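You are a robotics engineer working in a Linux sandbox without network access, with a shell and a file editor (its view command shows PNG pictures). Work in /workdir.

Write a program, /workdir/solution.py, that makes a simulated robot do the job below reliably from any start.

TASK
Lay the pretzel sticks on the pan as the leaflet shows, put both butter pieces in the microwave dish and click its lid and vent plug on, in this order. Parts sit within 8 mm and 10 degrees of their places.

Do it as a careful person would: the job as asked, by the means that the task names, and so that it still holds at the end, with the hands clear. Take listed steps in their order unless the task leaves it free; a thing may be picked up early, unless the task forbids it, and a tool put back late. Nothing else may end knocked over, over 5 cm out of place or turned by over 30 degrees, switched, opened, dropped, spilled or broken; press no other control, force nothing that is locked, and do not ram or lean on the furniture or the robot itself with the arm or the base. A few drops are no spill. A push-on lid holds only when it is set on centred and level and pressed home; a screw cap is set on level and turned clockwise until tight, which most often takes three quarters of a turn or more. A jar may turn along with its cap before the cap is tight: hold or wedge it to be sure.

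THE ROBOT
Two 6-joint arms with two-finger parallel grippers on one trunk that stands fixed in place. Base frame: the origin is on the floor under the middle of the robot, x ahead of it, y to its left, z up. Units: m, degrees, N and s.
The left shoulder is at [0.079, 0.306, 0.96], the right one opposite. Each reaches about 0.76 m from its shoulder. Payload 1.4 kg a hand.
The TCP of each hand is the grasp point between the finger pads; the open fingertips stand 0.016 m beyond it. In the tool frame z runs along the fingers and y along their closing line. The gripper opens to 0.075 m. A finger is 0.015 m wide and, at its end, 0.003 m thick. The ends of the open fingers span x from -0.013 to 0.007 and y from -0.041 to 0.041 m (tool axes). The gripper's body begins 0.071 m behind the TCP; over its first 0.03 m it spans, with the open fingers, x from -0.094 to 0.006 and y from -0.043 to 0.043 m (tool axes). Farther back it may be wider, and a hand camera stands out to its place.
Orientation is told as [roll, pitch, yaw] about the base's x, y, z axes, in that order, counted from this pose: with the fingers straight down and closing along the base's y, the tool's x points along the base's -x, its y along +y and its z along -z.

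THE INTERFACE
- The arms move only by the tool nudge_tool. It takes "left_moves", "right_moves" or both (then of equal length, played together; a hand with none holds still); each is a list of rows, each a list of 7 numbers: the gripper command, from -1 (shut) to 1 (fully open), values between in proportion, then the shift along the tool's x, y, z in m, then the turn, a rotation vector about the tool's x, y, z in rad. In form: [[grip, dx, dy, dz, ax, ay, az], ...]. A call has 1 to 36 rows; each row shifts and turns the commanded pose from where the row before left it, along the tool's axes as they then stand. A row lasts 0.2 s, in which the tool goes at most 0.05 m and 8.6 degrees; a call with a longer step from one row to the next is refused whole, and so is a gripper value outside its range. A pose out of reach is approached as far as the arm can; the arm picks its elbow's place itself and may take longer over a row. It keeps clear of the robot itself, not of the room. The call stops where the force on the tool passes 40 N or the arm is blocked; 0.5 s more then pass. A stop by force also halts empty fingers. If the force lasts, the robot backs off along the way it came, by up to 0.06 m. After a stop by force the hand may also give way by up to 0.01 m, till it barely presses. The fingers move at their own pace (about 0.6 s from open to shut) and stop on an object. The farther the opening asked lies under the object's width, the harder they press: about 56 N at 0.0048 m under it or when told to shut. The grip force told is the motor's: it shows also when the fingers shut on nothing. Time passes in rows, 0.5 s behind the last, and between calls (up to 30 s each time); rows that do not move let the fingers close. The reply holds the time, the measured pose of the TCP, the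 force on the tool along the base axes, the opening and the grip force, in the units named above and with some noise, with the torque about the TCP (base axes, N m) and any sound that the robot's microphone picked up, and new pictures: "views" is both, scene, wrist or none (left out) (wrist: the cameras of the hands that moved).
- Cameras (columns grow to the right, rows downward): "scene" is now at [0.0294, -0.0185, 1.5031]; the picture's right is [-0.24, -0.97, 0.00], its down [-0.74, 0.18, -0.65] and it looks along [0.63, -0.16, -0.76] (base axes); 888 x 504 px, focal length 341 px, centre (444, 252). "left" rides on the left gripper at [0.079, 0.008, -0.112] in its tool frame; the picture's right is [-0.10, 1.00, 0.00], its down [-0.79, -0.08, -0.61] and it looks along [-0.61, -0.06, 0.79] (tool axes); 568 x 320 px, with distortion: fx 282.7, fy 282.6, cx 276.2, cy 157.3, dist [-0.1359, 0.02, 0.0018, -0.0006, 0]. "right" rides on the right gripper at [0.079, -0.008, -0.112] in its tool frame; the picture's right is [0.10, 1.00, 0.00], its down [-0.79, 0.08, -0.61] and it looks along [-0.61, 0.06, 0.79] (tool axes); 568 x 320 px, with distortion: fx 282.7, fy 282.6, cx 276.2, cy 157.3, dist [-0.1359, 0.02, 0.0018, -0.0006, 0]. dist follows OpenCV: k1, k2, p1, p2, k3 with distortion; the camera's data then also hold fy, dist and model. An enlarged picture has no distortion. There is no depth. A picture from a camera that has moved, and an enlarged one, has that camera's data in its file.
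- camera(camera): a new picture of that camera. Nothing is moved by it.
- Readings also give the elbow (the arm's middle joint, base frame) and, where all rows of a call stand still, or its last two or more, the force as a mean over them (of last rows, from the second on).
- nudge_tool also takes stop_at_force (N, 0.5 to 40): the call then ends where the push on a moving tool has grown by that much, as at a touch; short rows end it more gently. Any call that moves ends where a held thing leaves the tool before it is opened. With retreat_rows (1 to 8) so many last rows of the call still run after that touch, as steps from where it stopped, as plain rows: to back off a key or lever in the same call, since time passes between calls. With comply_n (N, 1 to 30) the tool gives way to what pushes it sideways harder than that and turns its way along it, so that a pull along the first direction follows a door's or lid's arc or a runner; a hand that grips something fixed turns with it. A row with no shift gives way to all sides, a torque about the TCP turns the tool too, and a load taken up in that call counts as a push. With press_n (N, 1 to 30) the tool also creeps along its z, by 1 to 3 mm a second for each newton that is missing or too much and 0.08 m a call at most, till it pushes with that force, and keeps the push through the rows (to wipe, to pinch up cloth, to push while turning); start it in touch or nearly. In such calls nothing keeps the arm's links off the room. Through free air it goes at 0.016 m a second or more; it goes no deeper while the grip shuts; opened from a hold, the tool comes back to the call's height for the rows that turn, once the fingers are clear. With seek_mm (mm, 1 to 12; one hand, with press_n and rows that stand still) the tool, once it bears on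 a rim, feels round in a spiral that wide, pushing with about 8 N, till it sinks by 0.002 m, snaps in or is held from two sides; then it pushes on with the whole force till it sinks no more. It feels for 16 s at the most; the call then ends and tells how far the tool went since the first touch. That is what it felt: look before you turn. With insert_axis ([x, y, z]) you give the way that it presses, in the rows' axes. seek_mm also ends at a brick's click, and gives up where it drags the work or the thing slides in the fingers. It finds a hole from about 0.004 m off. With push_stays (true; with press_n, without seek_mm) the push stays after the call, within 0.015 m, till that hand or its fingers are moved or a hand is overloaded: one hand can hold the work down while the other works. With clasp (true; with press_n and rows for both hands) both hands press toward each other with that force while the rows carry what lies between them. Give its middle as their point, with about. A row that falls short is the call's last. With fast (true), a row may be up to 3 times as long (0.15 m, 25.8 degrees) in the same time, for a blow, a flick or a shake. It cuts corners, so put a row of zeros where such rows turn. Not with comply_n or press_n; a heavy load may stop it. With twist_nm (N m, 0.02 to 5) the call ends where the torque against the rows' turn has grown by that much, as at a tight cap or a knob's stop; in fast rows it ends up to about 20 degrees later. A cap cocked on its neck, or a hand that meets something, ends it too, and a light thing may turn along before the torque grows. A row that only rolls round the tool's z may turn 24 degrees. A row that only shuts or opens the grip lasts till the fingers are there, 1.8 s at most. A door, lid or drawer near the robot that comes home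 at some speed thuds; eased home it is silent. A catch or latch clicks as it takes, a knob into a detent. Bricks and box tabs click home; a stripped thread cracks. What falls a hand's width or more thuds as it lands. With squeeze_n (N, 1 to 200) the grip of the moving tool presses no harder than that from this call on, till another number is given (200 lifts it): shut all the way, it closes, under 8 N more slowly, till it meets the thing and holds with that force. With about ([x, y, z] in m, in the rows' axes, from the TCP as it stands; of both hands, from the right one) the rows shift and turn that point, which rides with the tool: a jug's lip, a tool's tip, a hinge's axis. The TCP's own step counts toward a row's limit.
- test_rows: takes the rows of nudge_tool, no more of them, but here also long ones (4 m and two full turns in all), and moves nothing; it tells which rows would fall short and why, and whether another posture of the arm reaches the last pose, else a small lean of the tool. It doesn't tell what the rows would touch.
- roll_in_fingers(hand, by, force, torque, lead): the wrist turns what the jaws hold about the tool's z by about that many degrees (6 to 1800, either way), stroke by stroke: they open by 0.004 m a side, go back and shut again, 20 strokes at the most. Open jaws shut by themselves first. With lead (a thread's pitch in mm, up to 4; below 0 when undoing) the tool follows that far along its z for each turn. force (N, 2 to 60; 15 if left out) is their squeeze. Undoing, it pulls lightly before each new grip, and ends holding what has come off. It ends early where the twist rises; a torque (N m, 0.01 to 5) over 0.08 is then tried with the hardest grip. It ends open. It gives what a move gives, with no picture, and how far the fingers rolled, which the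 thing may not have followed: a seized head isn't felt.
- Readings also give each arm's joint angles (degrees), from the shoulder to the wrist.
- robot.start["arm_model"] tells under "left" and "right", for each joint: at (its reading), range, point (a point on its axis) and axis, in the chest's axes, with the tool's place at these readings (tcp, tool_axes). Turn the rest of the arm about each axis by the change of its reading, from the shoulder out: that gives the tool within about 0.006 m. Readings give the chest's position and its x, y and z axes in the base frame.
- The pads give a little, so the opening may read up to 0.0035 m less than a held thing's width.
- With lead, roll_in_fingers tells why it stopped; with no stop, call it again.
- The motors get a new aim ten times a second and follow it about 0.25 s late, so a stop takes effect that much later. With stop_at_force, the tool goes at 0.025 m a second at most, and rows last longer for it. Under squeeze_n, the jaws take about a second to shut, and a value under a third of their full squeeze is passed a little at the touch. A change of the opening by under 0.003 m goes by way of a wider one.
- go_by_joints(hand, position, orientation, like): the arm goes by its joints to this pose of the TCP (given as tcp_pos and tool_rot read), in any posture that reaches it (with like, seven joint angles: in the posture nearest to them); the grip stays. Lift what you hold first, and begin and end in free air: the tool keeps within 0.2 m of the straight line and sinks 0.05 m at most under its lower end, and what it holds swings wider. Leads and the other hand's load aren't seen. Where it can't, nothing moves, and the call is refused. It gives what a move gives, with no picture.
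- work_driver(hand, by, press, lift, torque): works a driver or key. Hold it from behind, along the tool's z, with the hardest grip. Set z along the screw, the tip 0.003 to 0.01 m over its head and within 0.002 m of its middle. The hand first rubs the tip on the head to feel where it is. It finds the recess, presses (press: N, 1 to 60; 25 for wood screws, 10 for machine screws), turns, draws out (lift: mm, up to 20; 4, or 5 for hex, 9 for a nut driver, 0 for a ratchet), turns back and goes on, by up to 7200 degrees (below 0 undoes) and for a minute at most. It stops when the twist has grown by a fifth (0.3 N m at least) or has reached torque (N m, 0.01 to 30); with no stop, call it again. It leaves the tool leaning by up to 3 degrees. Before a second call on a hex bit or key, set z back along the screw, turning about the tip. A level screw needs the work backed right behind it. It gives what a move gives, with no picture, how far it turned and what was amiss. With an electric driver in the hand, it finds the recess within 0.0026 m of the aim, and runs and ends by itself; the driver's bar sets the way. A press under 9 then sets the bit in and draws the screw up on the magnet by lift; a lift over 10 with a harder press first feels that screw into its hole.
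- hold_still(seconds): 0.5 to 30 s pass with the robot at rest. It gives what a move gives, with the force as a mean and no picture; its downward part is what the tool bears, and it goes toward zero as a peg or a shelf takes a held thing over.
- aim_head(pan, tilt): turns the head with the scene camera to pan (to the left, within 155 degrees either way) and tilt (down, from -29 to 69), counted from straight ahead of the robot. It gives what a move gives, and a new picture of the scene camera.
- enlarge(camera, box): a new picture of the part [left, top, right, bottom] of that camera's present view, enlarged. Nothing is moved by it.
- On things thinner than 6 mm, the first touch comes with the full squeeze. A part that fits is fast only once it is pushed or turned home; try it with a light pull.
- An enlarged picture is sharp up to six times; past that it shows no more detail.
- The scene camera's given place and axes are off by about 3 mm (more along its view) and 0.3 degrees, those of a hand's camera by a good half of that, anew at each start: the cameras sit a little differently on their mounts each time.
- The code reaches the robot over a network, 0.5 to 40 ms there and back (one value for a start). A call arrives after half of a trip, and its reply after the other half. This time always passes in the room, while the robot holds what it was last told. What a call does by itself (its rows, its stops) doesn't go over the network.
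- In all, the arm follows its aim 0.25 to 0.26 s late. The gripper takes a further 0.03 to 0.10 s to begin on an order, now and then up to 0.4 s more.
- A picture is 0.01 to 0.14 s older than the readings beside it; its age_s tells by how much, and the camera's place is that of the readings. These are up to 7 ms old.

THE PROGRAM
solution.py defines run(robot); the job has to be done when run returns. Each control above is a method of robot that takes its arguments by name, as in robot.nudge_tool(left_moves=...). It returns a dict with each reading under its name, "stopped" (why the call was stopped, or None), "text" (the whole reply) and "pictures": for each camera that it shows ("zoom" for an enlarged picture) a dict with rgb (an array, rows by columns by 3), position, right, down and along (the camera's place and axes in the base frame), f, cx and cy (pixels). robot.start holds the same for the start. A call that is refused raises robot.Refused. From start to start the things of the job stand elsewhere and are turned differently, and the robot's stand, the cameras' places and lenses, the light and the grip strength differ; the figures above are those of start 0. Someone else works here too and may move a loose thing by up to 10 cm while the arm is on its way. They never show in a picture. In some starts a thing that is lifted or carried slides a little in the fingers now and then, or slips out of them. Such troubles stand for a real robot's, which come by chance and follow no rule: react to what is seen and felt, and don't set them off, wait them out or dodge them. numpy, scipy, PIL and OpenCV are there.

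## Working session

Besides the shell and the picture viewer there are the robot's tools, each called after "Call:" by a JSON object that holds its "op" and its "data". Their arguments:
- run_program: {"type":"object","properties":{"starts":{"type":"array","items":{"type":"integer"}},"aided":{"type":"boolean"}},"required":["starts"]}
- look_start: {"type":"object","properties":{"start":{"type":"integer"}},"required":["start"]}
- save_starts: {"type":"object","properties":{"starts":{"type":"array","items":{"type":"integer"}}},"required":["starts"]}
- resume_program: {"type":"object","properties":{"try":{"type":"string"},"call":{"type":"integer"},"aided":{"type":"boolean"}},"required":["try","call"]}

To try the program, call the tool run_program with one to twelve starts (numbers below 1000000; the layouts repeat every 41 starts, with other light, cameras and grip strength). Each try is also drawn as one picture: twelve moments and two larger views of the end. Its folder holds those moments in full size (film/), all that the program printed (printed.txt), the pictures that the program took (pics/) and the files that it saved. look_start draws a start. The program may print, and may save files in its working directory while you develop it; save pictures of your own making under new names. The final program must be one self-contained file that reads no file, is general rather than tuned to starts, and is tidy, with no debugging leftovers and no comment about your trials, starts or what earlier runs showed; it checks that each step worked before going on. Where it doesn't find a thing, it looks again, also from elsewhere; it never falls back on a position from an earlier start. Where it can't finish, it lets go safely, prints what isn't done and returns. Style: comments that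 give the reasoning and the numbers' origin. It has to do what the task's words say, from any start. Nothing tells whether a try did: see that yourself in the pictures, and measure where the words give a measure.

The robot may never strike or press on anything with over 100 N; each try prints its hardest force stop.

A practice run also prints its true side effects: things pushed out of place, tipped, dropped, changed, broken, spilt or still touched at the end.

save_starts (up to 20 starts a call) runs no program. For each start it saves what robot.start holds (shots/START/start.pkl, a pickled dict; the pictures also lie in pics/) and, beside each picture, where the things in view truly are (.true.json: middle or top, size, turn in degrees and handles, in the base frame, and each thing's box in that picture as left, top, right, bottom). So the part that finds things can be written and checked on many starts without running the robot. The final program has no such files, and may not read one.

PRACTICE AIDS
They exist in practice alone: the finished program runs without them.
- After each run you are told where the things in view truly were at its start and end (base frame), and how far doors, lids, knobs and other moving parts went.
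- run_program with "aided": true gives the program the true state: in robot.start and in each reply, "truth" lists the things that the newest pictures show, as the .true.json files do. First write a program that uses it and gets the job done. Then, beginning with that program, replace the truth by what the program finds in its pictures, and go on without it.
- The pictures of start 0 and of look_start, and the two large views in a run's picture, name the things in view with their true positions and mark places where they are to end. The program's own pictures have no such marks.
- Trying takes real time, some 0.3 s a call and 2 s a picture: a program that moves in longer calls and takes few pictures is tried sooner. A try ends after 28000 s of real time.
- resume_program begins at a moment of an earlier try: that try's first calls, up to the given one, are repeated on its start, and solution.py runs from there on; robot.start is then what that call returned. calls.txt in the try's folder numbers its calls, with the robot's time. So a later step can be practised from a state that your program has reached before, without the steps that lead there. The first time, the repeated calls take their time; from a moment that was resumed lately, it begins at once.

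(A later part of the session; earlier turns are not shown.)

```bash
cd /workdir; ls; wc -l src/*.py; cat build.sh; cat src/10_geometry.py src/20_shapes.py
```

```text
__pycache__
build.sh
dev
pics
runs
shots
solution.py
src
start0
   137 src/10_geometry.py
   404 src/20_shapes.py
   340 src/30_estimate.py
   299 src/40_arm.py
   263 src/50_survey.py
   331 src/60_plan.py
   390 src/70_job.py
  2164 total
#!/bin/bash
# build.sh [dev files...] : concatenates src/*.py (and dev hooks) into solution.py
out=${OUT:-solution.py}
: > $out
first=1
for f in src/*.py "$@"; do
  [ $first = 1 ] || printf '\n\n' >> $out
  first=0
  cat $f >> $out
done
python3 -m py_compile $out && wc -l $out
"""Lay the pretzel sticks on the pan, put the butter in the dish, click on its lid and vent plug.

The job runs as a loop: survey the table with the head camera, take the first step that is not
done, do it, survey again.  A slip, a drop or a thing moved by someone else thus needs no special
plan: the next survey shows it.

The arms' readings are off by millimetres and degrees, so the true pose of each hand is estimated.
Edge models of the things are fitted to every picture, and one Kalman filter holds the things'
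poses together with the errors of both arms and all cameras.

Units are m, rad and N; a pose is a 4x4 matrix; a twist is (shift, rotation vector) about the
origin of the pose that it changes.
"""
import collections
import contextlib
import functools
import itertools
import math

import cv2
import numpy as np
from scipy import fft
from scipy.optimize import linprog
from scipy.spatial.transform import Rotation

MM = 0.001
DEG = math.pi / 180
UP = np.array([0.0, 0.0, 1.0])
inv = np.linalg.inv
norm = np.linalg.norm


class Setback(Exception):
    """A step didn't go as planned; the table has to be looked at again."""


# ---------------------------------------------------------------------------------------------
# Poses
# ---------------------------------------------------------------------------------------------

def turn(rotation_vector):
    return cv2.Rodrigues(np.array(rotation_vector, float))[0]


def frame(position=(0, 0, 0), rotation=np.eye(3)):
    pose = np.eye(4)
    pose[:3, :3], pose[:3, 3] = rotation, position
    return pose


def flat(x, y, z, yaw=0.0):
    return frame((x, y, z), turn((0, 0, yaw)))


def yaw_of(pose):
    return math.atan2(pose[1, 0], pose[0, 0])


def tilt_of(pose):
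    return math.acos(np.clip(pose[2, 2], -1, 1))


def apply(pose, points):
    return np.asarray(points) @ pose[:3, :3].T + pose[:3, 3]


def raised(pose, height):
    return frame(pose[:3, 3] + height * UP, pose[:3, :3])


def twisted(pose, twist):
    return frame(pose[:3, 3] + twist[:3], turn(twist[3:]) @ pose[:3, :3])


def twist_to(goal, pose):
    rotation = Rotation.from_matrix(goal[:3, :3] @ pose[:3, :3].T)
    return np.r_[goal[:3, 3] - pose[:3, 3], rotation.as_rotvec()]


def lever(offset):
    """Matrix that tells a twist about one point as a twist about the point `offset` away."""
    x, y, z = offset
    matrix = np.eye(6)
    matrix[:3, 3:] = [[0, z, -y], [-z, 0, x], [y, -x, 0]]
    return matrix


def axes_of(pose):
    """Matrix that turns a twist from the pose's own axes into the base's."""
    return np.kron(np.eye(2), pose[:3, :3])


def spread(mm, degrees):
    """Standard deviations of a twist, from three (or one) lengths and three (or one) angles."""
    return np.r_[np.broadcast_to(mm, 3) * MM, np.broadcast_to(degrees, 3) * DEG]


def unit(vectors):
    return vectors / (norm(vectors, axis=-1, keepdims=True) + 1e-12)


class Box:
    """A box with edges rounded by `radius`: the one solid used for clearance and occlusion."""

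    def __init__(self, pose, half, radius=0.0):
        self.pose, self.half, self.radius = pose, np.array(half, float), radius

    @staticmethod
    def between(low, high):
        return Box(frame(np.add(low, high) / 2), np.abs(np.subtract(high, low)) / 2)

    @property
    def top(self):
        return self.pose[2, 3] + self.half[2] + self.radius

    def at(self, pose):
        return Box(pose @ self.pose, self.half, self.radius)

    def local(self, points):
        return (points - self.pose[:3, 3]) @ self.pose[:3, :3]

    def distance(self, points):
        beyond = np.abs(self.local(points)) - self.half
        return norm(np.maximum(beyond, 0), axis=-1) + np.minimum(beyond.max(-1), 0) - self.radius

    def hides(self, points, eye):
        start = self.local(eye)
        ray = self.local(points) - start + 1e-12
        half = self.half + self.radius
        a, b = (-half - start) / ray, (half - start) / ray
        enter, leave = np.minimum(a, b).max(1), np.maximum(a, b).min(1)
        return (enter < leave) & (enter < 1) & (leave > 0)

    def grid(self, step):
        """Points throughout the box (without its rounding), at most `step` apart."""
        ticks = [np.linspace(-h, h, 1 + math.ceil(2 * h / step)) for h in self.half]
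        return apply(self.pose, np.stack(np.meshgrid(*ticks), -1).reshape(-1, 3))
# ---------------------------------------------------------------------------------------------
# The things.  Their sizes are measured on the parts, in enlarged pictures.
# ---------------------------------------------------------------------------------------------

TABLE = 0.725                       # height of the table top
STICK_RADIUS = 0.0115               # a stick's axis lies this far above what it rests on
DOUGH_GIVE = 0.00074                # by how much a stick narrows under a squeeze of 1 N
FLUTE_PITCH = 0.041
PAN_FLOOR = 0.004
BUTTER_HALF = 0.016                 # half the side of the square cross-section
DISH_FLOOR, DISH_RIM = 0.004, 0.046
DIVIDER = 0.030                     # from the dish's middle, along its x axis
LID_TOP, LID_PLATE = 0.010, 0.003   # the plate's top face over the lid's foot; its thickness
KNOB_RADIUS, KNOB_TOP = 0.016, 0.015
HEAD_RADIUS, HEAD_HALF = 0.011, 0.0065
STEM_RADIUS, STEM_LENGTH = 0.005, 0.010

# How an edge shows: where the thing's own colour ends, as any step, as a step down or up in
# brightness going outward, or as a thin bright line.
OUTLINE, CREASE, BRIGHT, DARK, LINE = range(5)


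def edge_rows(points, along, outward, look):
    """Edge points as rows: place (3), direction (3), outward direction (3), look."""
    columns = [np.broadcast_to(part, np.shape(points)) for part in (points, along, outward)]
    return np.hstack(columns + [np.full((len(points), 1), look)])


def straight(a, b, outward, look, step=0.004):
    a, b = np.array(a, float), np.array(b, float)
    count = max(2, int(norm(b - a) / step))
    return edge_rows(a + np.outer((np.arange(count) + 0.5) / count, b - a), unit(b - a), outward, look)


def rectangle(half_x, half_y, z, corner, look, step=0.005):
    """A level rectangle without its corners, which are rounded."""
    x, y = half_x - corner, half_y - corner
    return np.vstack([side for s in (-1, 1) for side in (
        straight((-x, s * half_y, z), (x, s * half_y, z), (0, s, 0), look, step),
        straight((s * half_x, -y, z), (s * half_x, y, z), (s, 0, 0), look, step * 0.6))])


def circle(radius, z, look, count=40):
    angles = np.arange(count) * 2 * math.pi / count
    outward = np.c_[np.cos(angles), np.sin(angles), np.zeros(count)]
    return edge_rows(radius * outward + z * UP, np.cross(UP, outward), outward, look)


def box_edges(box, eye, step=0.004, creases=True):
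    """An edge is outline if one of its two faces is turned to the eye, a crease if both are."""
    eye, axes, rows = box.local(eye), np.eye(3), []
    for i, j, k in ((0, 1, 2), (1, 2, 0), (2, 0, 1)):
        for a, b in itertools.product((-1, 1), repeat=2):
            facing = int(a * eye[i] > box.half[i]) + int(b * eye[j] > box.half[j])
            if facing == 1 or (facing == 2 and creases):
                outward = a * axes[i] + b * axes[j]
                middle, reach = box.pose[:3, 3] + outward * box.half, 0.92 * axes[k] * box.half
                rows.append(straight(middle - reach, middle + reach, outward,
                                     OUTLINE if facing == 1 else CREASE, step))
    return np.vstack(rows)


def cylinder_edges(radius, low, high, chamfer, eye):
    """Outline of a chamfered cylinder about z: in each direction across the view, its farthest point."""
    view = unit(eye - (low + high) / 2 * UP)
    across = unit(np.cross(view, UP + 1e-6))
    angles = (np.arange(48) + 0.5) * math.pi / 24
    outward = np.outer(np.cos(angles), across) + np.outer(np.sin(angles), np.cross(view, across))
    outward += view * radius / norm(eye)            # the rays that graze it fan out from the eye
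    end = np.abs(outward[:, 2]) > norm(outward[:, :2], axis=1)
    z = np.where(outward[:, 2] > 0, high - chamfer * ~end, low + chamfer * ~end)
    points = unit(outward * (1, 1, 0)) * (radius - chamfer * end)[:, None] + np.outer(z, UP)
    sides = [straight(s * radius * across + (low + chamfer) * UP, s * radius * across + (high - chamfer) * UP,
                      s * across, CREASE, 0.0018) for s in (-1, 1)]
    return np.vstack([edge_rows(points, np.cross(view, outward), outward, CREASE)] + sides)


def walls(half_x, half_y, thickness, height):
    return [wall for s in (-1, 1) for wall in (
        Box.between((-half_x, s * half_y, 0), (half_x, s * (half_y - thickness), height)),
        Box.between((s * half_x, -half_y, 0), (s * (half_x - thickness), half_y, height)))]


class Thing:
    """A thing with its estimated pose; x runs along its long side.

    colour: (log R/G, log G/B) with the pan's grey as zero; tint: how far that varies over it.
    face: its top as a rounded rectangle: half length, half width, corner radius, z.
    foot: how far its origin lies above what it rests on.
    period: the turn about z after which it looks and serves the same.
    roughness: how far a fitted pose may be off because the edge model is not exact, in
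    mm across the view, mm along the view and degrees.  softness: by what share its width may be off.
    least_quality: of a fit that shows it to be there.  chance: how well its edges match where it isn't.
    """
    name, count, solids = "", 1, ()
    colour, tint = (0.0, 0.0), 0.06
    foot, period = 0.0, math.pi
    roughness, softness, least_quality, chance = (0.15, 0.3, 0.12), 0.0, 0.3, 0.1

    def __init__(self, pose):
        self.pose = pose            # in the base frame, or in the tool frame while held
        self.holder = None

    @property
    def place(self):
        return self.pose if self.holder is None else self.holder.pose @ self.pose

    @property
    def centre(self):
        return self.place[:3, 3]

    def boxes(self):
        place = self.place
        return [solid.at(place) for solid in self.solids]

    def edges(self, eye):
        return box_edges(self.solids[0], eye)

    def off(self, pose):
        """How far it is from that pose: (distance, angle)."""
        local = inv(pose) @ self.place
        yaw = (yaw_of(local) + self.period / 2) % self.period - self.period / 2
        return norm(local[:3, 3]), math.hypot(yaw, tilt_of(local))

    def shows_as(self, find, view):
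        """Whether its ends show where those of the find do, within the head camera's error."""
        reach = self.face[0] - self.face[2]
        own, other = (view.slide(apply(thing.pose, [(-reach, 0, self.face[3]), (reach, 0, self.face[3])]), TABLE)
                      for thing in (self, find))
        return min(norm(own - ends, axis=1).mean() for ends in (other, other[::-1])) < 0.007


class Pan(Thing):
    name, tint, face = "pan", 0.09, (0.154, 0.093, 0.016, 0.0174)
    ridges = (np.arange(8) - 3.5) * FLUTE_PITCH
    flutes = [flat(x + FLUTE_PITCH / 2, 0, PAN_FLOOR + STICK_RADIUS, math.pi / 2) for x in ridges[:-1]]
    solids = ([Box.between((-0.15, -0.088, 0), (0.15, 0.088, PAN_FLOOR))] + walls(0.1525, 0.091, 0.006, 0.018)
              + [Box.between((x - 0.0025, -0.085, 0), (x + 0.0025, 0.085, 0.013)) for x in ridges])
    lines = np.vstack([rectangle(0.1542, 0.0928, 0.0174, 0.02, OUTLINE, 0.006)] + [
        straight((x + s * 0.0022, -0.07, 0.0132), (x + s * 0.0022, 0.07, 0.0132), (s, 0, 0), BRIGHT, 0.012)
        for x in ridges[1:-1] for s in (-1, 1)])

    def edges(self, eye):
        return self.lines


class Dish(Thing):
    name, colour, tint = "dish", (0.09, 0.13), 0.09
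    face, roughness, least_quality = (0.1023, 0.0353, 0.007, DISH_RIM), (0.25, 0.6, 0.25), 0.7
    solids = [Box.between((-0.103, -0.036, 0), (0.103, 0.036, DISH_FLOOR))] + walls(0.103, 0.036, 0.002, DISH_RIM)
    rim = rectangle(0.1023, 0.0353, DISH_RIM - 0.0004, 0.008, LINE, 0.004)

    def edges(self, eye):
        foot = rectangle(0.1025, 0.0355, 0.001, 0.008, OUTLINE)
        foot = foot[((eye - foot[:, :3]) * foot[:, 6:9]).sum(1) > 0]
        return np.vstack([self.rim, foot])


class DoughBoard(Thing):
    name, colour, tint = "dough board", (0.11, 0.17), 0.13
    face, roughness = (0.1675, 0.09, 0.003, 0.014), (0.6, 1.5, 0.4)
    solids = [Box.between((-0.1675, -0.09, 0), (0.1675, 0.09, 0.014))]

    def edges(self, eye):
        return rectangle(0.167, 0.0895, 0.0135, 0.008, BRIGHT, 0.007)


class ButterBoard(Thing):
    name, colour = "butter board", (0.02, 0.03)
    face, roughness = (0.1175, 0.029, 0.001, 0.006), (0.4, 1.0, 0.4)
    solids = [Box.between((-0.1175, -0.029, 0), (0.1175, 0.029, 0.006))]

    def edges(self, eye):
        return box_edges(self.solids[0], eye, 0.005, creases=False)


class Part(Thing):
    """A thing to be picked up.

    spots: where the leaflets show it, as poses on the pan, dish or lid.
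    sole: points on its underside.  width: between the fingers.  weight: N.
    squeeze: the limit on the fingers' force, N.
    grip_zone: the fingers' lowest corner goes down to the first z; the part ends at the second.
    pitches: of the hand; pitching it outward adds reach, until the camera meets the table at 40 degrees.
    offsets: how far from the middle, along x, it may be gripped.
    aspects: turns of the part after which it can be gripped alike, though it doesn't serve alike.
    leans: by what angles about x the fingers may be off square to it as they take it or let go.
    swings: by what angles it may pivot between the pads.
    sink: how far under its place it is aimed, so that the hand feels whether it gets down.
    play: by how much the aim is shifted if it doesn't.  catch: the force that it takes to click it home, N.
    """
    pitches, offsets, aspects = np.arange(-30, 41, 5) * DEG, (0.0,), ((0, 0, 0),)
    leans, swings, weight, sink, play = (0.0,), (0.0,), 0.0, 0.0, 0.0015

    def grip(self, failures):
        """The opening to ask for and the limit on force, after so many grips that didn't hold."""
        return 0.0, self.squeeze

    @property
    def shown_width(self):
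        """Between the fingers, dough and butter get narrower all along."""
        return min(self.width, self.holder.gap + 0.0002) if self.holder else self.width

    @property
    def pivot(self):
        """Where on its x axis the pads hold it."""
        return apply(inv(self.pose), PAD)[0]

    def swung(self, angle):
        """Its pose in the tool frame after pivoting by that angle."""
        point = frame(apply(self.pose, (self.pivot, 0, sum(self.grip_zone) / 2)))
        return point @ frame(rotation=turn((0, angle, 0))) @ inv(point) @ self.pose

    @property
    def hang(self):
        """How far its end may sink if it pivots: little if it is balanced, else nearly by its length."""
        angle = min(max(self.swings), np.interp(abs(self.pivot), (0.004, 0.015), (20 * DEG, 60 * DEG)))
        return (self.face[0] + abs(self.pivot)) * math.sin(angle)


def sole(half_x, half_y, z):
    return Box(frame((0, 0, z)), (half_x, half_y, 0)).grid(0.002)


class Stick(Part):
    """A rope of dough, 27 mm wide and 23 mm high, with a shallow spiral groove."""
    face, foot = (0.0725, 0.0135, 0.013, 0.0), STICK_RADIUS
    roughness, softness, least_quality = (0.7, 4.0, 2.0), 0.1, 0.19
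    solids, sole = [Box(frame(), (0.060, 0, 0), 0.0125)], sole(0.062, 0.002, -STICK_RADIUS)
    # The dough springs back from 7 N, at which it is 21 mm wide, and dents under more.  The fingers
    # may pass their limit on force at the touch, so their way is limited as well.
    width, squeeze, pinch, weight, grip_zone = 0.0265, 1.5, 0.021, 0.5, (-0.007, 0.007)
    offsets, leans, swings = np.arange(-3, 4) * 0.015, np.arange(-3, 4) * 8 * DEG, np.arange(-7, 8) * 12 * DEG

    def grip(self, failures):
        return self.pinch - min(failures, 3) * MM, self.squeeze + min(failures, 3) * 0.5

    def edges(self, eye):
        # Scaled by its semi-axes, it is a capsule of radius 1.
        scale = np.array([0.0135, self.shown_width / 2, 0.0112])
        eye = eye / scale
        across = unit(np.cross(eye, (1, 0, 0)))
        angles, rows = np.linspace(-1.3, 1.3, 11), []
        for s in (-1, 1):
            end = np.array([s * 0.059, 0, 0]) / scale
            rows.append(straight(s * across - end, s * across + end, s * across, OUTLINE, 0.32))
            view = unit(eye - end)
            outward = np.outer(np.cos(angles), s * np.cross(across, view)) + np.outer(np.sin(angles), across)
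            rows.append(edge_rows(end + outward, np.cross(view, outward), outward, OUTLINE))
        return np.vstack(rows) * np.r_[np.tile(scale, 3), 1]

    def off(self, pose):
        local = inv(pose) @ self.place
        return norm(local[:3, 3]), math.acos(min(1, abs(local[0, 0])))


class SaltedStick(Stick):
    name, count, colour, spots = "salted stick", 4, (0.09, 0.19), Pan.flutes[0::2]


class RyeStick(Stick):
    name, count, colour, spots = "rye stick", 3, (0.19, 0.29), Pan.flutes[1::2]


class Butter(Part):
    colour, tint = (0.09, 0.38), 0.08
    foot, roughness, softness, least_quality = BUTTER_HALF, (0.45, 1.2, 0.6), 0.04, 0.25
    # It dents at 16 N; a limit under 8 N also makes the fingers meet it slowly.
    width, squeeze, grip_zone = 2 * BUTTER_HALF, 7.8, (-0.002, BUTTER_HALF)
    leans, swings, sink, play = np.arange(-2, 3) * 3 * DEG, np.arange(-3, 4) * 10 * DEG, 0.002, 0.002

    def edges(self, eye):
        return box_edges(Box(frame(), (self.face[0], self.shown_width / 2, BUTTER_HALF)), eye)


class WholeButter(Butter):
    name, weight, face = "whole butter stick", 1.1, (0.06, BUTTER_HALF, 0.001, BUTTER_HALF)
    solids, sole = [Box(frame(), (0.06, BUTTER_HALF, BUTTER_HALF))], sole(0.059, 0.015, -BUTTER_HALF)
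    offsets = np.arange(-2, 3) * 0.015
    spots = [flat(-0.036, 0, DISH_FLOOR + BUTTER_HALF)]


class HalfButter(Butter):
    name, weight, face = "half butter stick", 0.55, (0.03, BUTTER_HALF, 0.001, BUTTER_HALF)
    solids, sole = [Box(frame(), (0.03, BUTTER_HALF, BUTTER_HALF))], sole(0.029, 0.015, -BUTTER_HALF)
    offsets = np.arange(-1, 2) * 0.015
    spots = [flat(0.066, 0, DISH_FLOOR + BUTTER_HALF)]


class Lid(Part):
    """The origin is the middle of the plate's top face, under the knob."""
    name, colour, tint = "lid", (-0.6, -0.36), 0.25
    face, foot, sole = (0.106, 0.039, 0.001, 0.0), LID_TOP, sole(0.106, 0.039, -LID_TOP)
    plate = Box.between((-0.106, -0.039, -LID_PLATE), (0.106, 0.039, 0))
    solids = [plate, Box.between((-0.098, -0.031, -LID_TOP), (0.098, 0.031, 0)),
              Box.between((-0.0125, -0.0125, 0), (0.0125, 0.0125, KNOB_TOP))]
    width, squeeze, weight, catch, grip_zone = 2 * KNOB_RADIUS, 40, 0.5, 24, (0.0025, KNOB_TOP)
    aspects = np.outer(np.arange(12) * 15 * DEG, UP)    # the knob is round
    pitches, offsets = np.r_[Part.pitches, 43 * DEG], (0.0, -0.005)     # it lies farthest of all
    spots = [flat(0, 0, DISH_RIM + LID_PLATE)]

    def edges(self, eye):
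        return np.vstack([box_edges(Lid.plate, eye, creases=False), circle(0.0055, KNOB_TOP, DARK, 24)])


class ClosedDish(Thing):
    """The dish once its lid has clicked on: the two move as one, and it is the lid that shows."""
    name, colour, tint, face, edges, foot = "closed dish", Lid.colour, Lid.tint, Lid.face, Lid.edges, DISH_RIM + LID_PLATE
    solids = Lid.solids + [Box.between((-0.103, -0.036, -foot), (0.103, 0.036, 0))]


class Plug(Part):
    """The origin is the middle of the head; the stem points along -z."""
    name, colour, tint = "vent plug", (0.02, 0.05), 0.07
    face, foot, period = (0.012, 0.012, 0.012, 0.001), HEAD_HALF + STEM_LENGTH, 15 * DEG
    roughness, least_quality, chance = (0.15, 1.5, 2.0), 0.5, 0.42
    solids = [Box(frame(), (0.004, 0.004, 0), HEAD_HALF),
              Box(frame((0, 0, -HEAD_HALF - STEM_LENGTH / 2)), (0, 0, 0), STEM_RADIUS)]
    sole = sole(0.002, 0.002, -foot)
    width, squeeze, catch, grip_zone, play = 2 * HEAD_RADIUS, 30, 6, (-0.0045, HEAD_HALF), 0.001
    # One that has fallen over is stood up by pitching the hand between taking and leaving it.
    pitches, aspects = np.arange(-45, 66, 5) * DEG, ((0, 0, 0), (math.pi, 0, 0))
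    swings = np.arange(-8, 10) * 20 * DEG
    spots = [flat(0, 0, KNOB_TOP + HEAD_HALF + 0.0015)]

    def edges(self, eye):
        """Its white sides take on the colour of what is near, so any step counts as an edge."""
        def hidden(rows, radius, low, high):
            points = rows[:, None, :3] + np.arange(0.001, 0.03, 0.001)[:, None] * unit(eye - rows[:, :3])[:, None]
            return ((norm(points[..., :2], axis=2) < radius + 0.0005) & (points[..., 2] > low) & (points[..., 2] < high)).any(1)

        head, stem = (HEAD_RADIUS, -HEAD_HALF, HEAD_HALF), (STEM_RADIUS, -self.foot, -HEAD_HALF)
        rim = circle(HEAD_RADIUS - 0.0006, math.copysign(HEAD_HALF - 0.0006, eye[2]), CREASE)
        upper = np.vstack([cylinder_edges(*head, 0.0012, eye), rim[rim[:, 6:9] @ unit(eye) > 0.3]])
        lower = cylinder_edges(*stem, 0.0012, eye)
        return np.vstack([upper[~hidden(upper, *stem)], lower[~hidden(lower, *head)]])

    def off(self, pose):
        local = inv(pose) @ self.place
        return norm(local[:3, 3]), tilt_of(local)

    def stances(self, view, ground):
        """The poses in which it could show where it does: on its stem, on its head, on both, or on its side."""
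        return [flat(*view.slide(self.centre, ground + height), yaw) @ frame(rotation=turn((0, tilt * DEG, 0)))
                for tilt, height, turns in ((0, self.foot, 1), (180, HEAD_HALF, 1), (64, 0.0125, 8), (90, HEAD_RADIUS, 8))
                for yaw in np.arange(turns) * 2 * math.pi / turns]


# A finger is a wedge.  From the tip back, in the tool frame: z, x of its slanted edge, thickness.
# Its straight edge, on the camera's side, runs at FINGER_BACK.
FINGER = np.array([(16, -7, 4.0), (10, -11.5, 5.2), (2, -17.5, 6.5), (-8, -24, 8.4), (-18, -30, 11.8),
                   (-30, -37, 17.0), (-45, -55, 22.5), (-60, -88, 25.0)]) * MM
FINGER_BACK = 0.005
TIP = FINGER[0, 0]
PAD = (-0.003, 0, 0.009)            # the middle of the part of a pad that does the holding


class Fingers(Thing):
    """The fingers as their own camera sees them; that tells how the camera sits on its mount."""
    roughness = (0.15, 0.5, 1.0)

    def edges(self, eye):
        rows = []
        for s in (-1, 1):
            face = s * self.holder.gap / 2
            inner = [(FINGER_BACK - MM, face, TIP)] + [(x, face, z) for z, x, _ in FINGER[:5]]
            outer = [(FINGER_BACK, face + s * thickness, z) for z, _, thickness in FINGER[:5]]
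            for line, outward in ((inner, (-1, -s, 1)), (outer, (0, s, 0))):
                rows += [straight(a, b, outward, DARK, 0.0015) for a, b in zip(line, line[1:])]
        return np.vstack(rows)


def furniture(corner):
    """The fixed obstacles, placed from the table's front left corner; the tall ones are a little oversize."""
    spans = [((0.0, 0.0, 0.6), (0.8, -2.0, TABLE)),             # the table
             ((0.035, -0.620, TABLE), (0.081, -0.666, 0.738)),  # the plug's rest, which is fixed to it
             ((0.332, -0.337, 1.018), (0.9, -2.0, 1.12)),       # the shelf that overhangs it
             ((0.040, -0.980, TABLE), (0.31, -1.6, 0.775)),     # the rack to the right, with its slats
             ((0.205, -0.980, TABLE), (0.29, -1.6, 0.860)),     # its gabled boards: shoulders
             ((0.205, -1.020, TABLE), (0.29, -1.6, 0.950))]     # and peaks
    return [Box.between(low, high).at(flat(*corner, 0)) for low, high in spans]


def ground_under(points, supports):
    """Height of the topmost solid at each point's x and y."""
    heights, middle = np.full(len(points), TABLE), points.mean(0)
    for box in supports:
        if box.distance(middle) < 0.13:
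            inside = box.distance(np.c_[points[:, :2], np.full(len(points), box.pose[2, 3])]) <= 0
            heights[inside] = np.maximum(heights[inside], box.top)
    return heights


def resting(kind, x, y, yaw, supports):
    """The pose in which a part comes to rest there: its sole on the lowest plane that clears the ground."""
    ground = ground_under(apply(flat(x, y, TABLE, yaw), kind.sole), supports)
    height, rise_x, rise_y = ground.max(), 0, 0
    if np.ptp(ground) > 0 and kind is not Plug:
        corners = np.array([(1, *corner, level) for level in np.unique(ground)
                            for corner in cv2.convexHull(np.float32(kind.sole[ground == level, :2]))[:, 0]])
        sideways = 0 if issubclass(kind, Stick) else 0.7
        height, rise_x, rise_y = linprog([1, 0, 0], A_ub=-corners[:, :3], b_ub=-corners[:, 3],
                                         bounds=[(0, 2), (-0.7, 0.7), (-sideways, sideways)]).x
    return flat(x, y, height + kind.foot, yaw) @ frame(rotation=turn(np.arctan((rise_y, -rise_x, 0))))
```

```bash
cd /workdir; cat src/30_estimate.py
```

```text
# ---------------------------------------------------------------------------------------------
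# Pictures, edge fitting and the filter
# ---------------------------------------------------------------------------------------------

def tones(rgb):
    """(log G, log R/G, log G/B).  Shade changes only the first, a colour cast shifts the others."""
    logs = np.log(np.asarray(rgb, np.float32) + 8)      # the 8 keeps grain in dark pixels small
    return np.stack([logs[..., 1], logs[..., 0] - logs[..., 1], logs[..., 1] - logs[..., 2]], -1)


def likeness(rgb, colour, tint):
    """How near the pixels are to a colour (the last two of the tones), 0 to 1.

    An overexposed channel may truly be as bright as the others ask.  That counts the less, the
    more it takes, and less again for pure white, which could be anything.
    """
    levels = np.log(rgb + 8) - np.float32([colour[0], 0, -colour[1]])
    lift = (levels.max(-1, keepdims=True) - levels) * np.clip((rgb - 240) / 10, 0, 1)
    plain, lifted = (np.exp(-0.5 * (np.diff(values) ** 2).sum(-1) / tint ** 2) for values in (levels, levels + lift))
    return np.maximum(plain, lifted * np.exp(-0.5 * (lift.max(-1) / 0.3) ** 2) * np.clip((255 - rgb.min(-1)) / 30, 0.5, 1))


def given_pose(picture):
    axes = np.c_[picture["right"], picture["down"], picture["along"]]
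    return frame(picture["position"], Rotation.from_matrix(axes).as_matrix())


class View:
    """A picture and the camera (the head or an arm, unmoved since) that took it."""

    def __init__(self, picture, camera):
        self.camera, self.given = camera, given_pose(picture)
        self.rgb = cv2.GaussianBlur(np.asarray(picture["rgb"], np.float32), (0, 0), 0.7)
        self.focal = np.array([picture["f"], picture.get("fy", picture["f"])])
        self.middle = np.array([picture["cx"], picture["cy"]]) - 0.5    # arrays count pixel centres
        self.distortion = picture.get("dist", np.zeros(5))
        self.refresh()
        self.free = np.ones(self.rgb.shape[:2], np.float32)
        for corners in camera.blinds():
            hull = cv2.convexHull(self.project(corners).round().astype(np.int32))
            cv2.fillConvexPoly(self.free, hull, 0)
        margin = 1 + 2 * int(self.focal[0] * 0.012)                     # 1.5 mm at the fingertips
        self.free = cv2.erode(self.free, np.ones((margin, margin)))

    def refresh(self):
        self.pose = self.camera.eye(self.given)
        self.eye = self.pose[:3, 3]

    def project(self, points):
        local = (np.asarray(points) - self.eye) @ self.pose[:3, :3]
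        x, y = np.moveaxis(np.clip(local[..., :2] / np.maximum(local[..., 2:], MM), -2, 2), -1, 0)
        k1, k2, p1, p2, k3 = self.distortion
        r2 = x * x + y * y
        gain = 1 + r2 * (k1 + r2 * (k2 + r2 * k3))
        return np.stack([x * gain + 2 * p1 * x * y + p2 * (r2 + 2 * x * x),
                         y * gain + 2 * p2 * x * y + p1 * (r2 + 2 * y * y)], -1) * self.focal + self.middle

    @staticmethod
    def sample(image, pixels):
        """Values at a two-dimensional array of pixels; NaN outside the picture."""
        pixels = pixels.astype(np.float32)
        return cv2.remap(image, pixels[..., 0], pixels[..., 1], cv2.INTER_LINEAR,
                         borderMode=cv2.BORDER_CONSTANT, borderValue=(math.nan,) * 4)

    def slide(self, points, height):
        """The points at that height which show in the same pixels."""
        return self.eye + (points - self.eye) * (height - self.eye[2]) / (points[..., 2:] - self.eye[2])


def match_edges(view, thing, looks, pixels, normals, window):
    """Search across each model edge for the real one: (offset in pixels, weight, was it in view)."""
    reach = math.ceil(2.5 * window.max()) + 4
    offsets = np.arange(-reach, reach + 0.1, 0.5)
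    line = pixels[:, None] + offsets[None, :, None] * normals[:, None]
    along = (normals[:, ::-1] * (1, -1))[:, None]
    profile = sum(view.sample(view.rgb, line + k * along) for k in (-1.5, 0, 1.5)) / 3
    free = np.isfinite(profile[..., 0])
    if not isinstance(thing, Fingers):
        free &= view.sample(view.free, line) > 0.5
    profile = np.nan_to_num(profile)

    def at(values, shift):
        return values[:, 6 + shift:values.shape[1] - 6 + shift]

    # Steps count relative to the local brightness.  Shadows make steps in brightness alone, so
    # steps in colour count double.
    level = (profile[..., 1] * free).sum(1, keepdims=True) / (free.sum(1, keepdims=True) + 1) + 15
    step = (at(profile, -2) - at(profile, 2)) / level[..., None]
    drop = step.mean(2)
    change = np.sqrt(drop ** 2 + 4 * ((step - drop[..., None]) ** 2).sum(2))
    grey = profile.mean(2)
    ridge = (2 * at(grey, 0) - at(grey, -4) - at(grey, 4)) / level
    looks = looks[:, None]
    strength = np.maximum(np.select([looks == BRIGHT, looks == DARK, looks == LINE], [drop, -drop, ridge], change), 0)
    own, pale = (likeness(profile, np.multiply(thing.colour, share) + view.camera.cast, thing.tint) for share in (1, 0.55))
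    glaring = 0.6 * pale * (profile[..., 1] > 160)
    trust = np.where(looks == OUTLINE, np.sqrt(at(np.maximum(own, glaring), -5)) * (1 - 0.7 * at(own, 5)), 1)
    trust = trust * at(free, -5) * at(free, 5) * strength ** 2 / (strength ** 2 + np.where(looks == OUTLINE, 0.08, 0.04) ** 2)

    before, here, after = strength[:, :-2], strength[:, 1:-1], strength[:, 2:]
    peak = (here >= before) & (here > after)
    exact = offsets[7:-7] + np.clip(0.25 * (before - after) / np.minimum(before - 2 * here + after, -1e-9), -0.5, 0.5)
    score = peak * trust[:, 1:-1] * np.exp(-0.5 * (exact / window[:, None]) ** 2)
    best = np.arange(len(pixels)), score.argmax(1)
    centre = len(offsets) // 2
    return exact[best], score[best], free[:, centre - 5] & free[:, centre + 5]


class Fit:
    """A thing's edge model fitted to a view, starting at `start` with the covariance `prior`.

    twist: from the start to the fitted pose; information: what the edges alone tell of it;
    seen: how many edge points were in view; quality: their mean weight, 0 to 1;
    merit: grows with the length of outline matched in the picture, to compare different starts.
    """

    def __init__(self, view, thing, start, prior, screens=()):
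        values, vectors = np.linalg.eigh(prior)
        root = vectors * np.sqrt(np.maximum(values, 0))
        self.twist, self.information, self.pull = np.zeros(6), np.zeros((6, 6)), np.zeros(6)
        self.pose, self.seen, self.quality, self.weakest, self.merit, self.surprise = start, 0, 0.0, 0.0, 0.0, 0.0
        scale = view.focal[0] / norm(start[:3, 3] - view.eye)
        finest = max(1.0, 1.6 * thing.roughness[0] * MM * scale)
        widest, rounds_left = 22.0, 3
        while rounds_left:
            edges = thing.edges(apply(inv(self.pose), view.eye))
            points = apply(self.pose, edges[:, :3])
            shown = np.ones(len(edges), bool)
            for screen in screens:
                shown &= ~screen.hides(points, view.eye)
            if shown.sum() < 8:
                self.seen, self.quality, self.merit = 0, 0.0, 0.0
                return
            edges, points, rotation = edges[shown], points[shown], self.pose[:3, :3]
            pixels = view.project(points)
            flow = np.stack([view.project(points + 1e-5 * axis) - pixels for axis in np.eye(3)], 2) / 1e-5
            along, outward = (np.einsum("nij,nj->ni", flow, edges[:, k:k + 3] @ rotation.T) for k in (3, 6))
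            normals = unit(along)[:, ::-1] * (1, -1)
            normals *= np.where((normals * outward).sum(1) < 0, -1, 1)[:, None]
            push = np.einsum("ni,nij->nj", normals, flow)
            slope = np.hstack([push, np.cross(points - self.pose[:3, 3], push)])
            # The search begins as wide as the pose is uncertain and narrows round by round.
            window = np.minimum(np.maximum(1.3 * norm(slope @ root, axis=1), 2 * finest), widest)
            offset, weight, in_view = match_edges(view, thing, edges[:, 9], pixels, normals, window)
            self.seen = int(in_view.sum())
            self.quality = weight[in_view].sum() / max(self.seen, 1)
            facing = (edges[:, 6:8] * in_view[:, None]) ** 2
            self.weakest = np.min((weight @ facing + 3 * self.quality) / (facing.sum(0) + 3))
            self.merit = ((weight - thing.chance) * norm(along, axis=1) / norm(edges[:, 3:6], axis=1))[in_view].sum() * MM
            if window.max() > 4 * finest and isinstance(thing, Pan):
                weight = weight * (edges[:, 9] == OUTLINE)      # one ridge looks like the next
            weighted = slope * (weight / window ** 2)[:, None]
            if thing.softness:      # what a change of its width can explain tells nothing of its pose
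                swell = push @ rotation[:, 1] * edges[:, 1] * thing.softness
                share = swell * weight / window ** 2
                weighted -= np.outer(share, share @ slope) / (1 + share @ swell)
            self.information = slope.T @ weighted
            self.pull = weighted.T @ (offset + slope @ self.twist)
            whitened = np.linalg.solve(root.T @ self.information @ root + np.eye(6), root.T @ self.pull)
            self.twist, self.surprise = root @ whitened, norm(whitened)
            self.pose = twisted(start, self.twist)
            rounds_left -= widest <= finest
            widest = max(finest, 0.7 * window.max())

    def evidence(self, prior):
        """Log likelihood of the fit under that covariance, but for a constant."""
        blend = np.eye(6) + self.information @ prior
        return 0.5 * (self.pull @ prior @ np.linalg.solve(blend, self.pull) - np.linalg.slogdet(blend)[1])


NUDGED = spread((3, 3, 0), (0, 0, 2))       # on the table
SLID = spread((5, 0, 4), (0, 6, 0))         # between the pads, in the tool frame


class World:
    """The things on the table, and a Kalman filter over their poses and the robot's errors."""

    def __init__(self):
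        # What to look for, in this order: each find may rest on those before it.
        self.kinds = [Pan, DoughBoard, Dish, ButterBoard, Lid, WholeButter, HalfButter, SaltedStick, RyeStick, Plug]
        self.things, self.fixed, self.corner = [], [], None
        self.lost = []          # things that turned out not to be where they were thought to be
        self.mishaps = []       # poses of the tool at which a grip or a shove came to nothing
        self.slots, self.covariance = {}, np.zeros((0, 0))

    def forget(self, owner):
        if owner in self.slots:
            gone = self.slots.pop(owner)
            self.covariance = np.delete(np.delete(self.covariance, gone, 0), gone, 1)
            self.slots = {key: slot - len(gone) * (slot[0] > gone[0]) for key, slot in self.slots.items()}

    def lose(self, thing):
        self.forget(thing)
        self.things.remove(thing)
        self.lost.append(thing)

    def fasten(self, part):
        """The lid or the plug has clicked home, so it is no longer a thing of its own."""
        merged = (Dish, Butter, Lid) if isinstance(part, Lid) else Plug
        self.kinds = [kind for kind in self.kinds if not issubclass(kind, merged)]
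        for thing in self.all(merged):
            self.lose(thing)
        if isinstance(part, Lid):
            self.kinds.insert(0, ClosedDish)
            self.things.append(ClosedDish(flat(*part.centre[:2], TABLE + ClosedDish.foot, yaw_of(part.pose))))
            self.enter(self.things[-1], spread((3, 3, 0.3), (0.2, 0.2, 2)))
        else:
            self.one(ClosedDish).solids = ClosedDish.solids + [solid.at(Plug.spots[0]) for solid in Plug.solids]

    def enter(self, owner, deviations):
        """Start estimating the owner's errors afresh."""
        self.forget(owner)
        slot = self.slots[owner] = len(self.covariance) + np.arange(len(deviations))
        self.covariance = np.pad(self.covariance, (0, len(deviations)))
        self.covariance[slot, slot] = np.square(deviations)

    def loosen(self, thing, deviations):
        """Allow for the thing having shifted by so much."""
        slot = self.slots[thing]
        self.covariance[slot, slot] += np.square(deviations)

    def fade(self, slot, keep, deviations):
        """Let errors that hold only near one posture decay towards their general spread."""
        self.covariance[slot] *= keep
        self.covariance[:, slot] *= keep
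        self.covariance[slot, slot] += (1 - keep ** 2) * np.square(deviations)

    def all(self, kind):
        return [thing for thing in self.things if isinstance(thing, kind)]

    def one(self, kind):
        if not self.all(kind):
            raise Setback(f"the {kind.name} is not to be seen")
        return self.all(kind)[0]

    def screens(self, thing):
        """What may hide parts of the thing."""
        return [box for other in self.all(Part) if other is not thing and norm(other.centre - thing.centre) < 0.3
                for box in other.boxes()]

    def observe(self, view, thing, least_quality=None):
        """Fit the thing in the view and, if it is there, learn from it.  Tells whether it is."""
        view.refresh()
        place = thing.place
        # How each estimated error shifts the thing relative to the camera.
        effect = np.zeros((6, len(self.covariance)))
        effect[:, self.slots[thing]] = np.eye(6) if thing.holder is None else axes_of(thing.holder.pose)
        if thing.holder is not None:
            effect[:, self.slots[thing.holder]] += thing.holder.effect_on_tool(place[:3, 3])
        effect[:, self.slots[view.camera]] -= view.camera.effect_on_view(view, place[:3, 3])
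        across, deep, angle = np.hypot(thing.roughness, view.camera.roughness)
        ray = unit(place[:3, 3] - view.eye)
        noise = np.diag(spread(across, (angle, angle, angle / 3)) ** 2)
        noise[:3, :3] += np.outer(ray, ray) * (deep * MM) ** 2
        prior = effect @ self.covariance @ effect.T + noise
        # The thing may have been nudged, or have slid in the fingers; the fit tells whether it has.
        slack = NUDGED if thing.holder is None else SLID * isinstance(thing, Part)
        shift = effect[:, self.slots[thing]] * slack
        wider = prior + shift @ shift.T
        fit = Fit(view, thing, place, wider, self.screens(thing))
        if fit.seen < 20 or fit.quality < (least_quality or thing.least_quality) or fit.surprise > 5:
            return False
        if fit.evidence(wider) > fit.evidence(prior) + 2:
            self.loosen(thing, slack)
            prior = wider
        shared = self.covariance @ effect.T
        gain = shared @ inv(np.eye(6) + fit.information @ prior)
        self.covariance -= gain @ fit.information @ shared.T
        self.covariance = (self.covariance + self.covariance.T) / 2
        change = gain @ fit.pull
        for owner, slot in self.slots.items():
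            if isinstance(owner, Thing):
                owner.pose = twisted(owner.pose, change[slot])
            else:
                owner.correct(change[slot])
        view.refresh()
        return True

    def other_poses(self, part, head):
        """Where else the part may be.

        A held one may have swung.  Of a lying one, the head camera can't tell whether it is up on
        something or on the table behind that, and of the plug hardly which way up it is.
        """
        if part.holder:
            return [part.holder.pose @ part.swung(angle) for angle in part.swings if angle]
        supports = self.fixed[1:2] + [box for other in self.things if other is not part for box in other.boxes()]
        if isinstance(part, Plug):
            sight = head.wide.slide(part.centre, TABLE + np.arange(0.005, 0.08, 0.005)[:, None])
            return [pose for ground in {TABLE, *ground_under(sight, supports)} for pose in part.stances(head.wide, ground)]
        poses = [flat(*head.wide.slide(part.centre, TABLE + part.foot + height), yaw_of(part.pose))
                 for height in np.arange(0, 0.055, 0.007)]
        return [pose for pose in poses
                if pose[2, 3] - part.foot < ground_under(apply(pose, part.sole), supports).max() + 0.004]

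    def reconsider(self, view, part, head):
        """Move the estimate to one of those other poses if it fits the view clearly better."""
        view.refresh()
        rivals = [other for other in self.all(type(part)) if other is not part]
        prior = np.diag(spread((3, 3, 2), (2, 2, 15) if isinstance(part, Plug) else (4, 4, 3)) ** 2)
        if part.holder:
            slack = axes_of(part.holder.pose) * np.hypot(SLID / 2, spread(0.7, 1))
            prior = slack @ slack.T
        fits = [Fit(view, part, start, prior, self.screens(part)) for start in [part.place] + self.other_poses(part, head)]
        best = max((fit for fit in fits if fit is fits[0] or all(rival.off(fit.pose)[0] > 0.02 for rival in rivals)),
                   key=lambda fit: 1.25 * fit.merit + 4 if fit is fits[0] else fit.merit)
        if best is not fits[0] and best.quality > part.least_quality + 0.08:
            part.pose = inv(part.holder.pose) @ best.pose if part.holder else best.pose
            self.enter(part, np.hypot(SLID / 2, spread(0.7, 1)) if part.holder else spread(3, 3))


class Head:
    """The scene camera.  From 0.9 m away it only guides the hands' cameras, hence its roughness."""
    roughness = (1.2, 12.0, 1.5)

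    def __init__(self, robot, world):
        self.robot, self.error, self.cast = robot, np.zeros(6), np.zeros(2)
        world.enter(self, spread((3.5, 3, 5), 0.3))     # the stated error of its mount

    def correct(self, change):
        self.error += change

    def eye(self, given):
        return twisted(given, self.error)

    def effect_on_view(self, view, point):
        return lever(point - view.eye)

    def blinds(self):
        return []

    def aim(self, pan, tilt):
        self.wide = View(self.robot.aim_head(pan=pan, tilt=tilt)["pictures"]["scene"], self)

    def zoom(self, points):
        """An enlarged view that holds these points."""
        self.wide.refresh()
        pixels = np.clip(self.wide.project(points), 0, np.array(self.wide.rgb.shape[1::-1]) - 1)
        box = [int(value) for value in (*pixels.min(0), *pixels.max(0) + 1)]
        return View(self.robot.enlarge(camera="scene", box=box)["pictures"]["zoom"], self)
```

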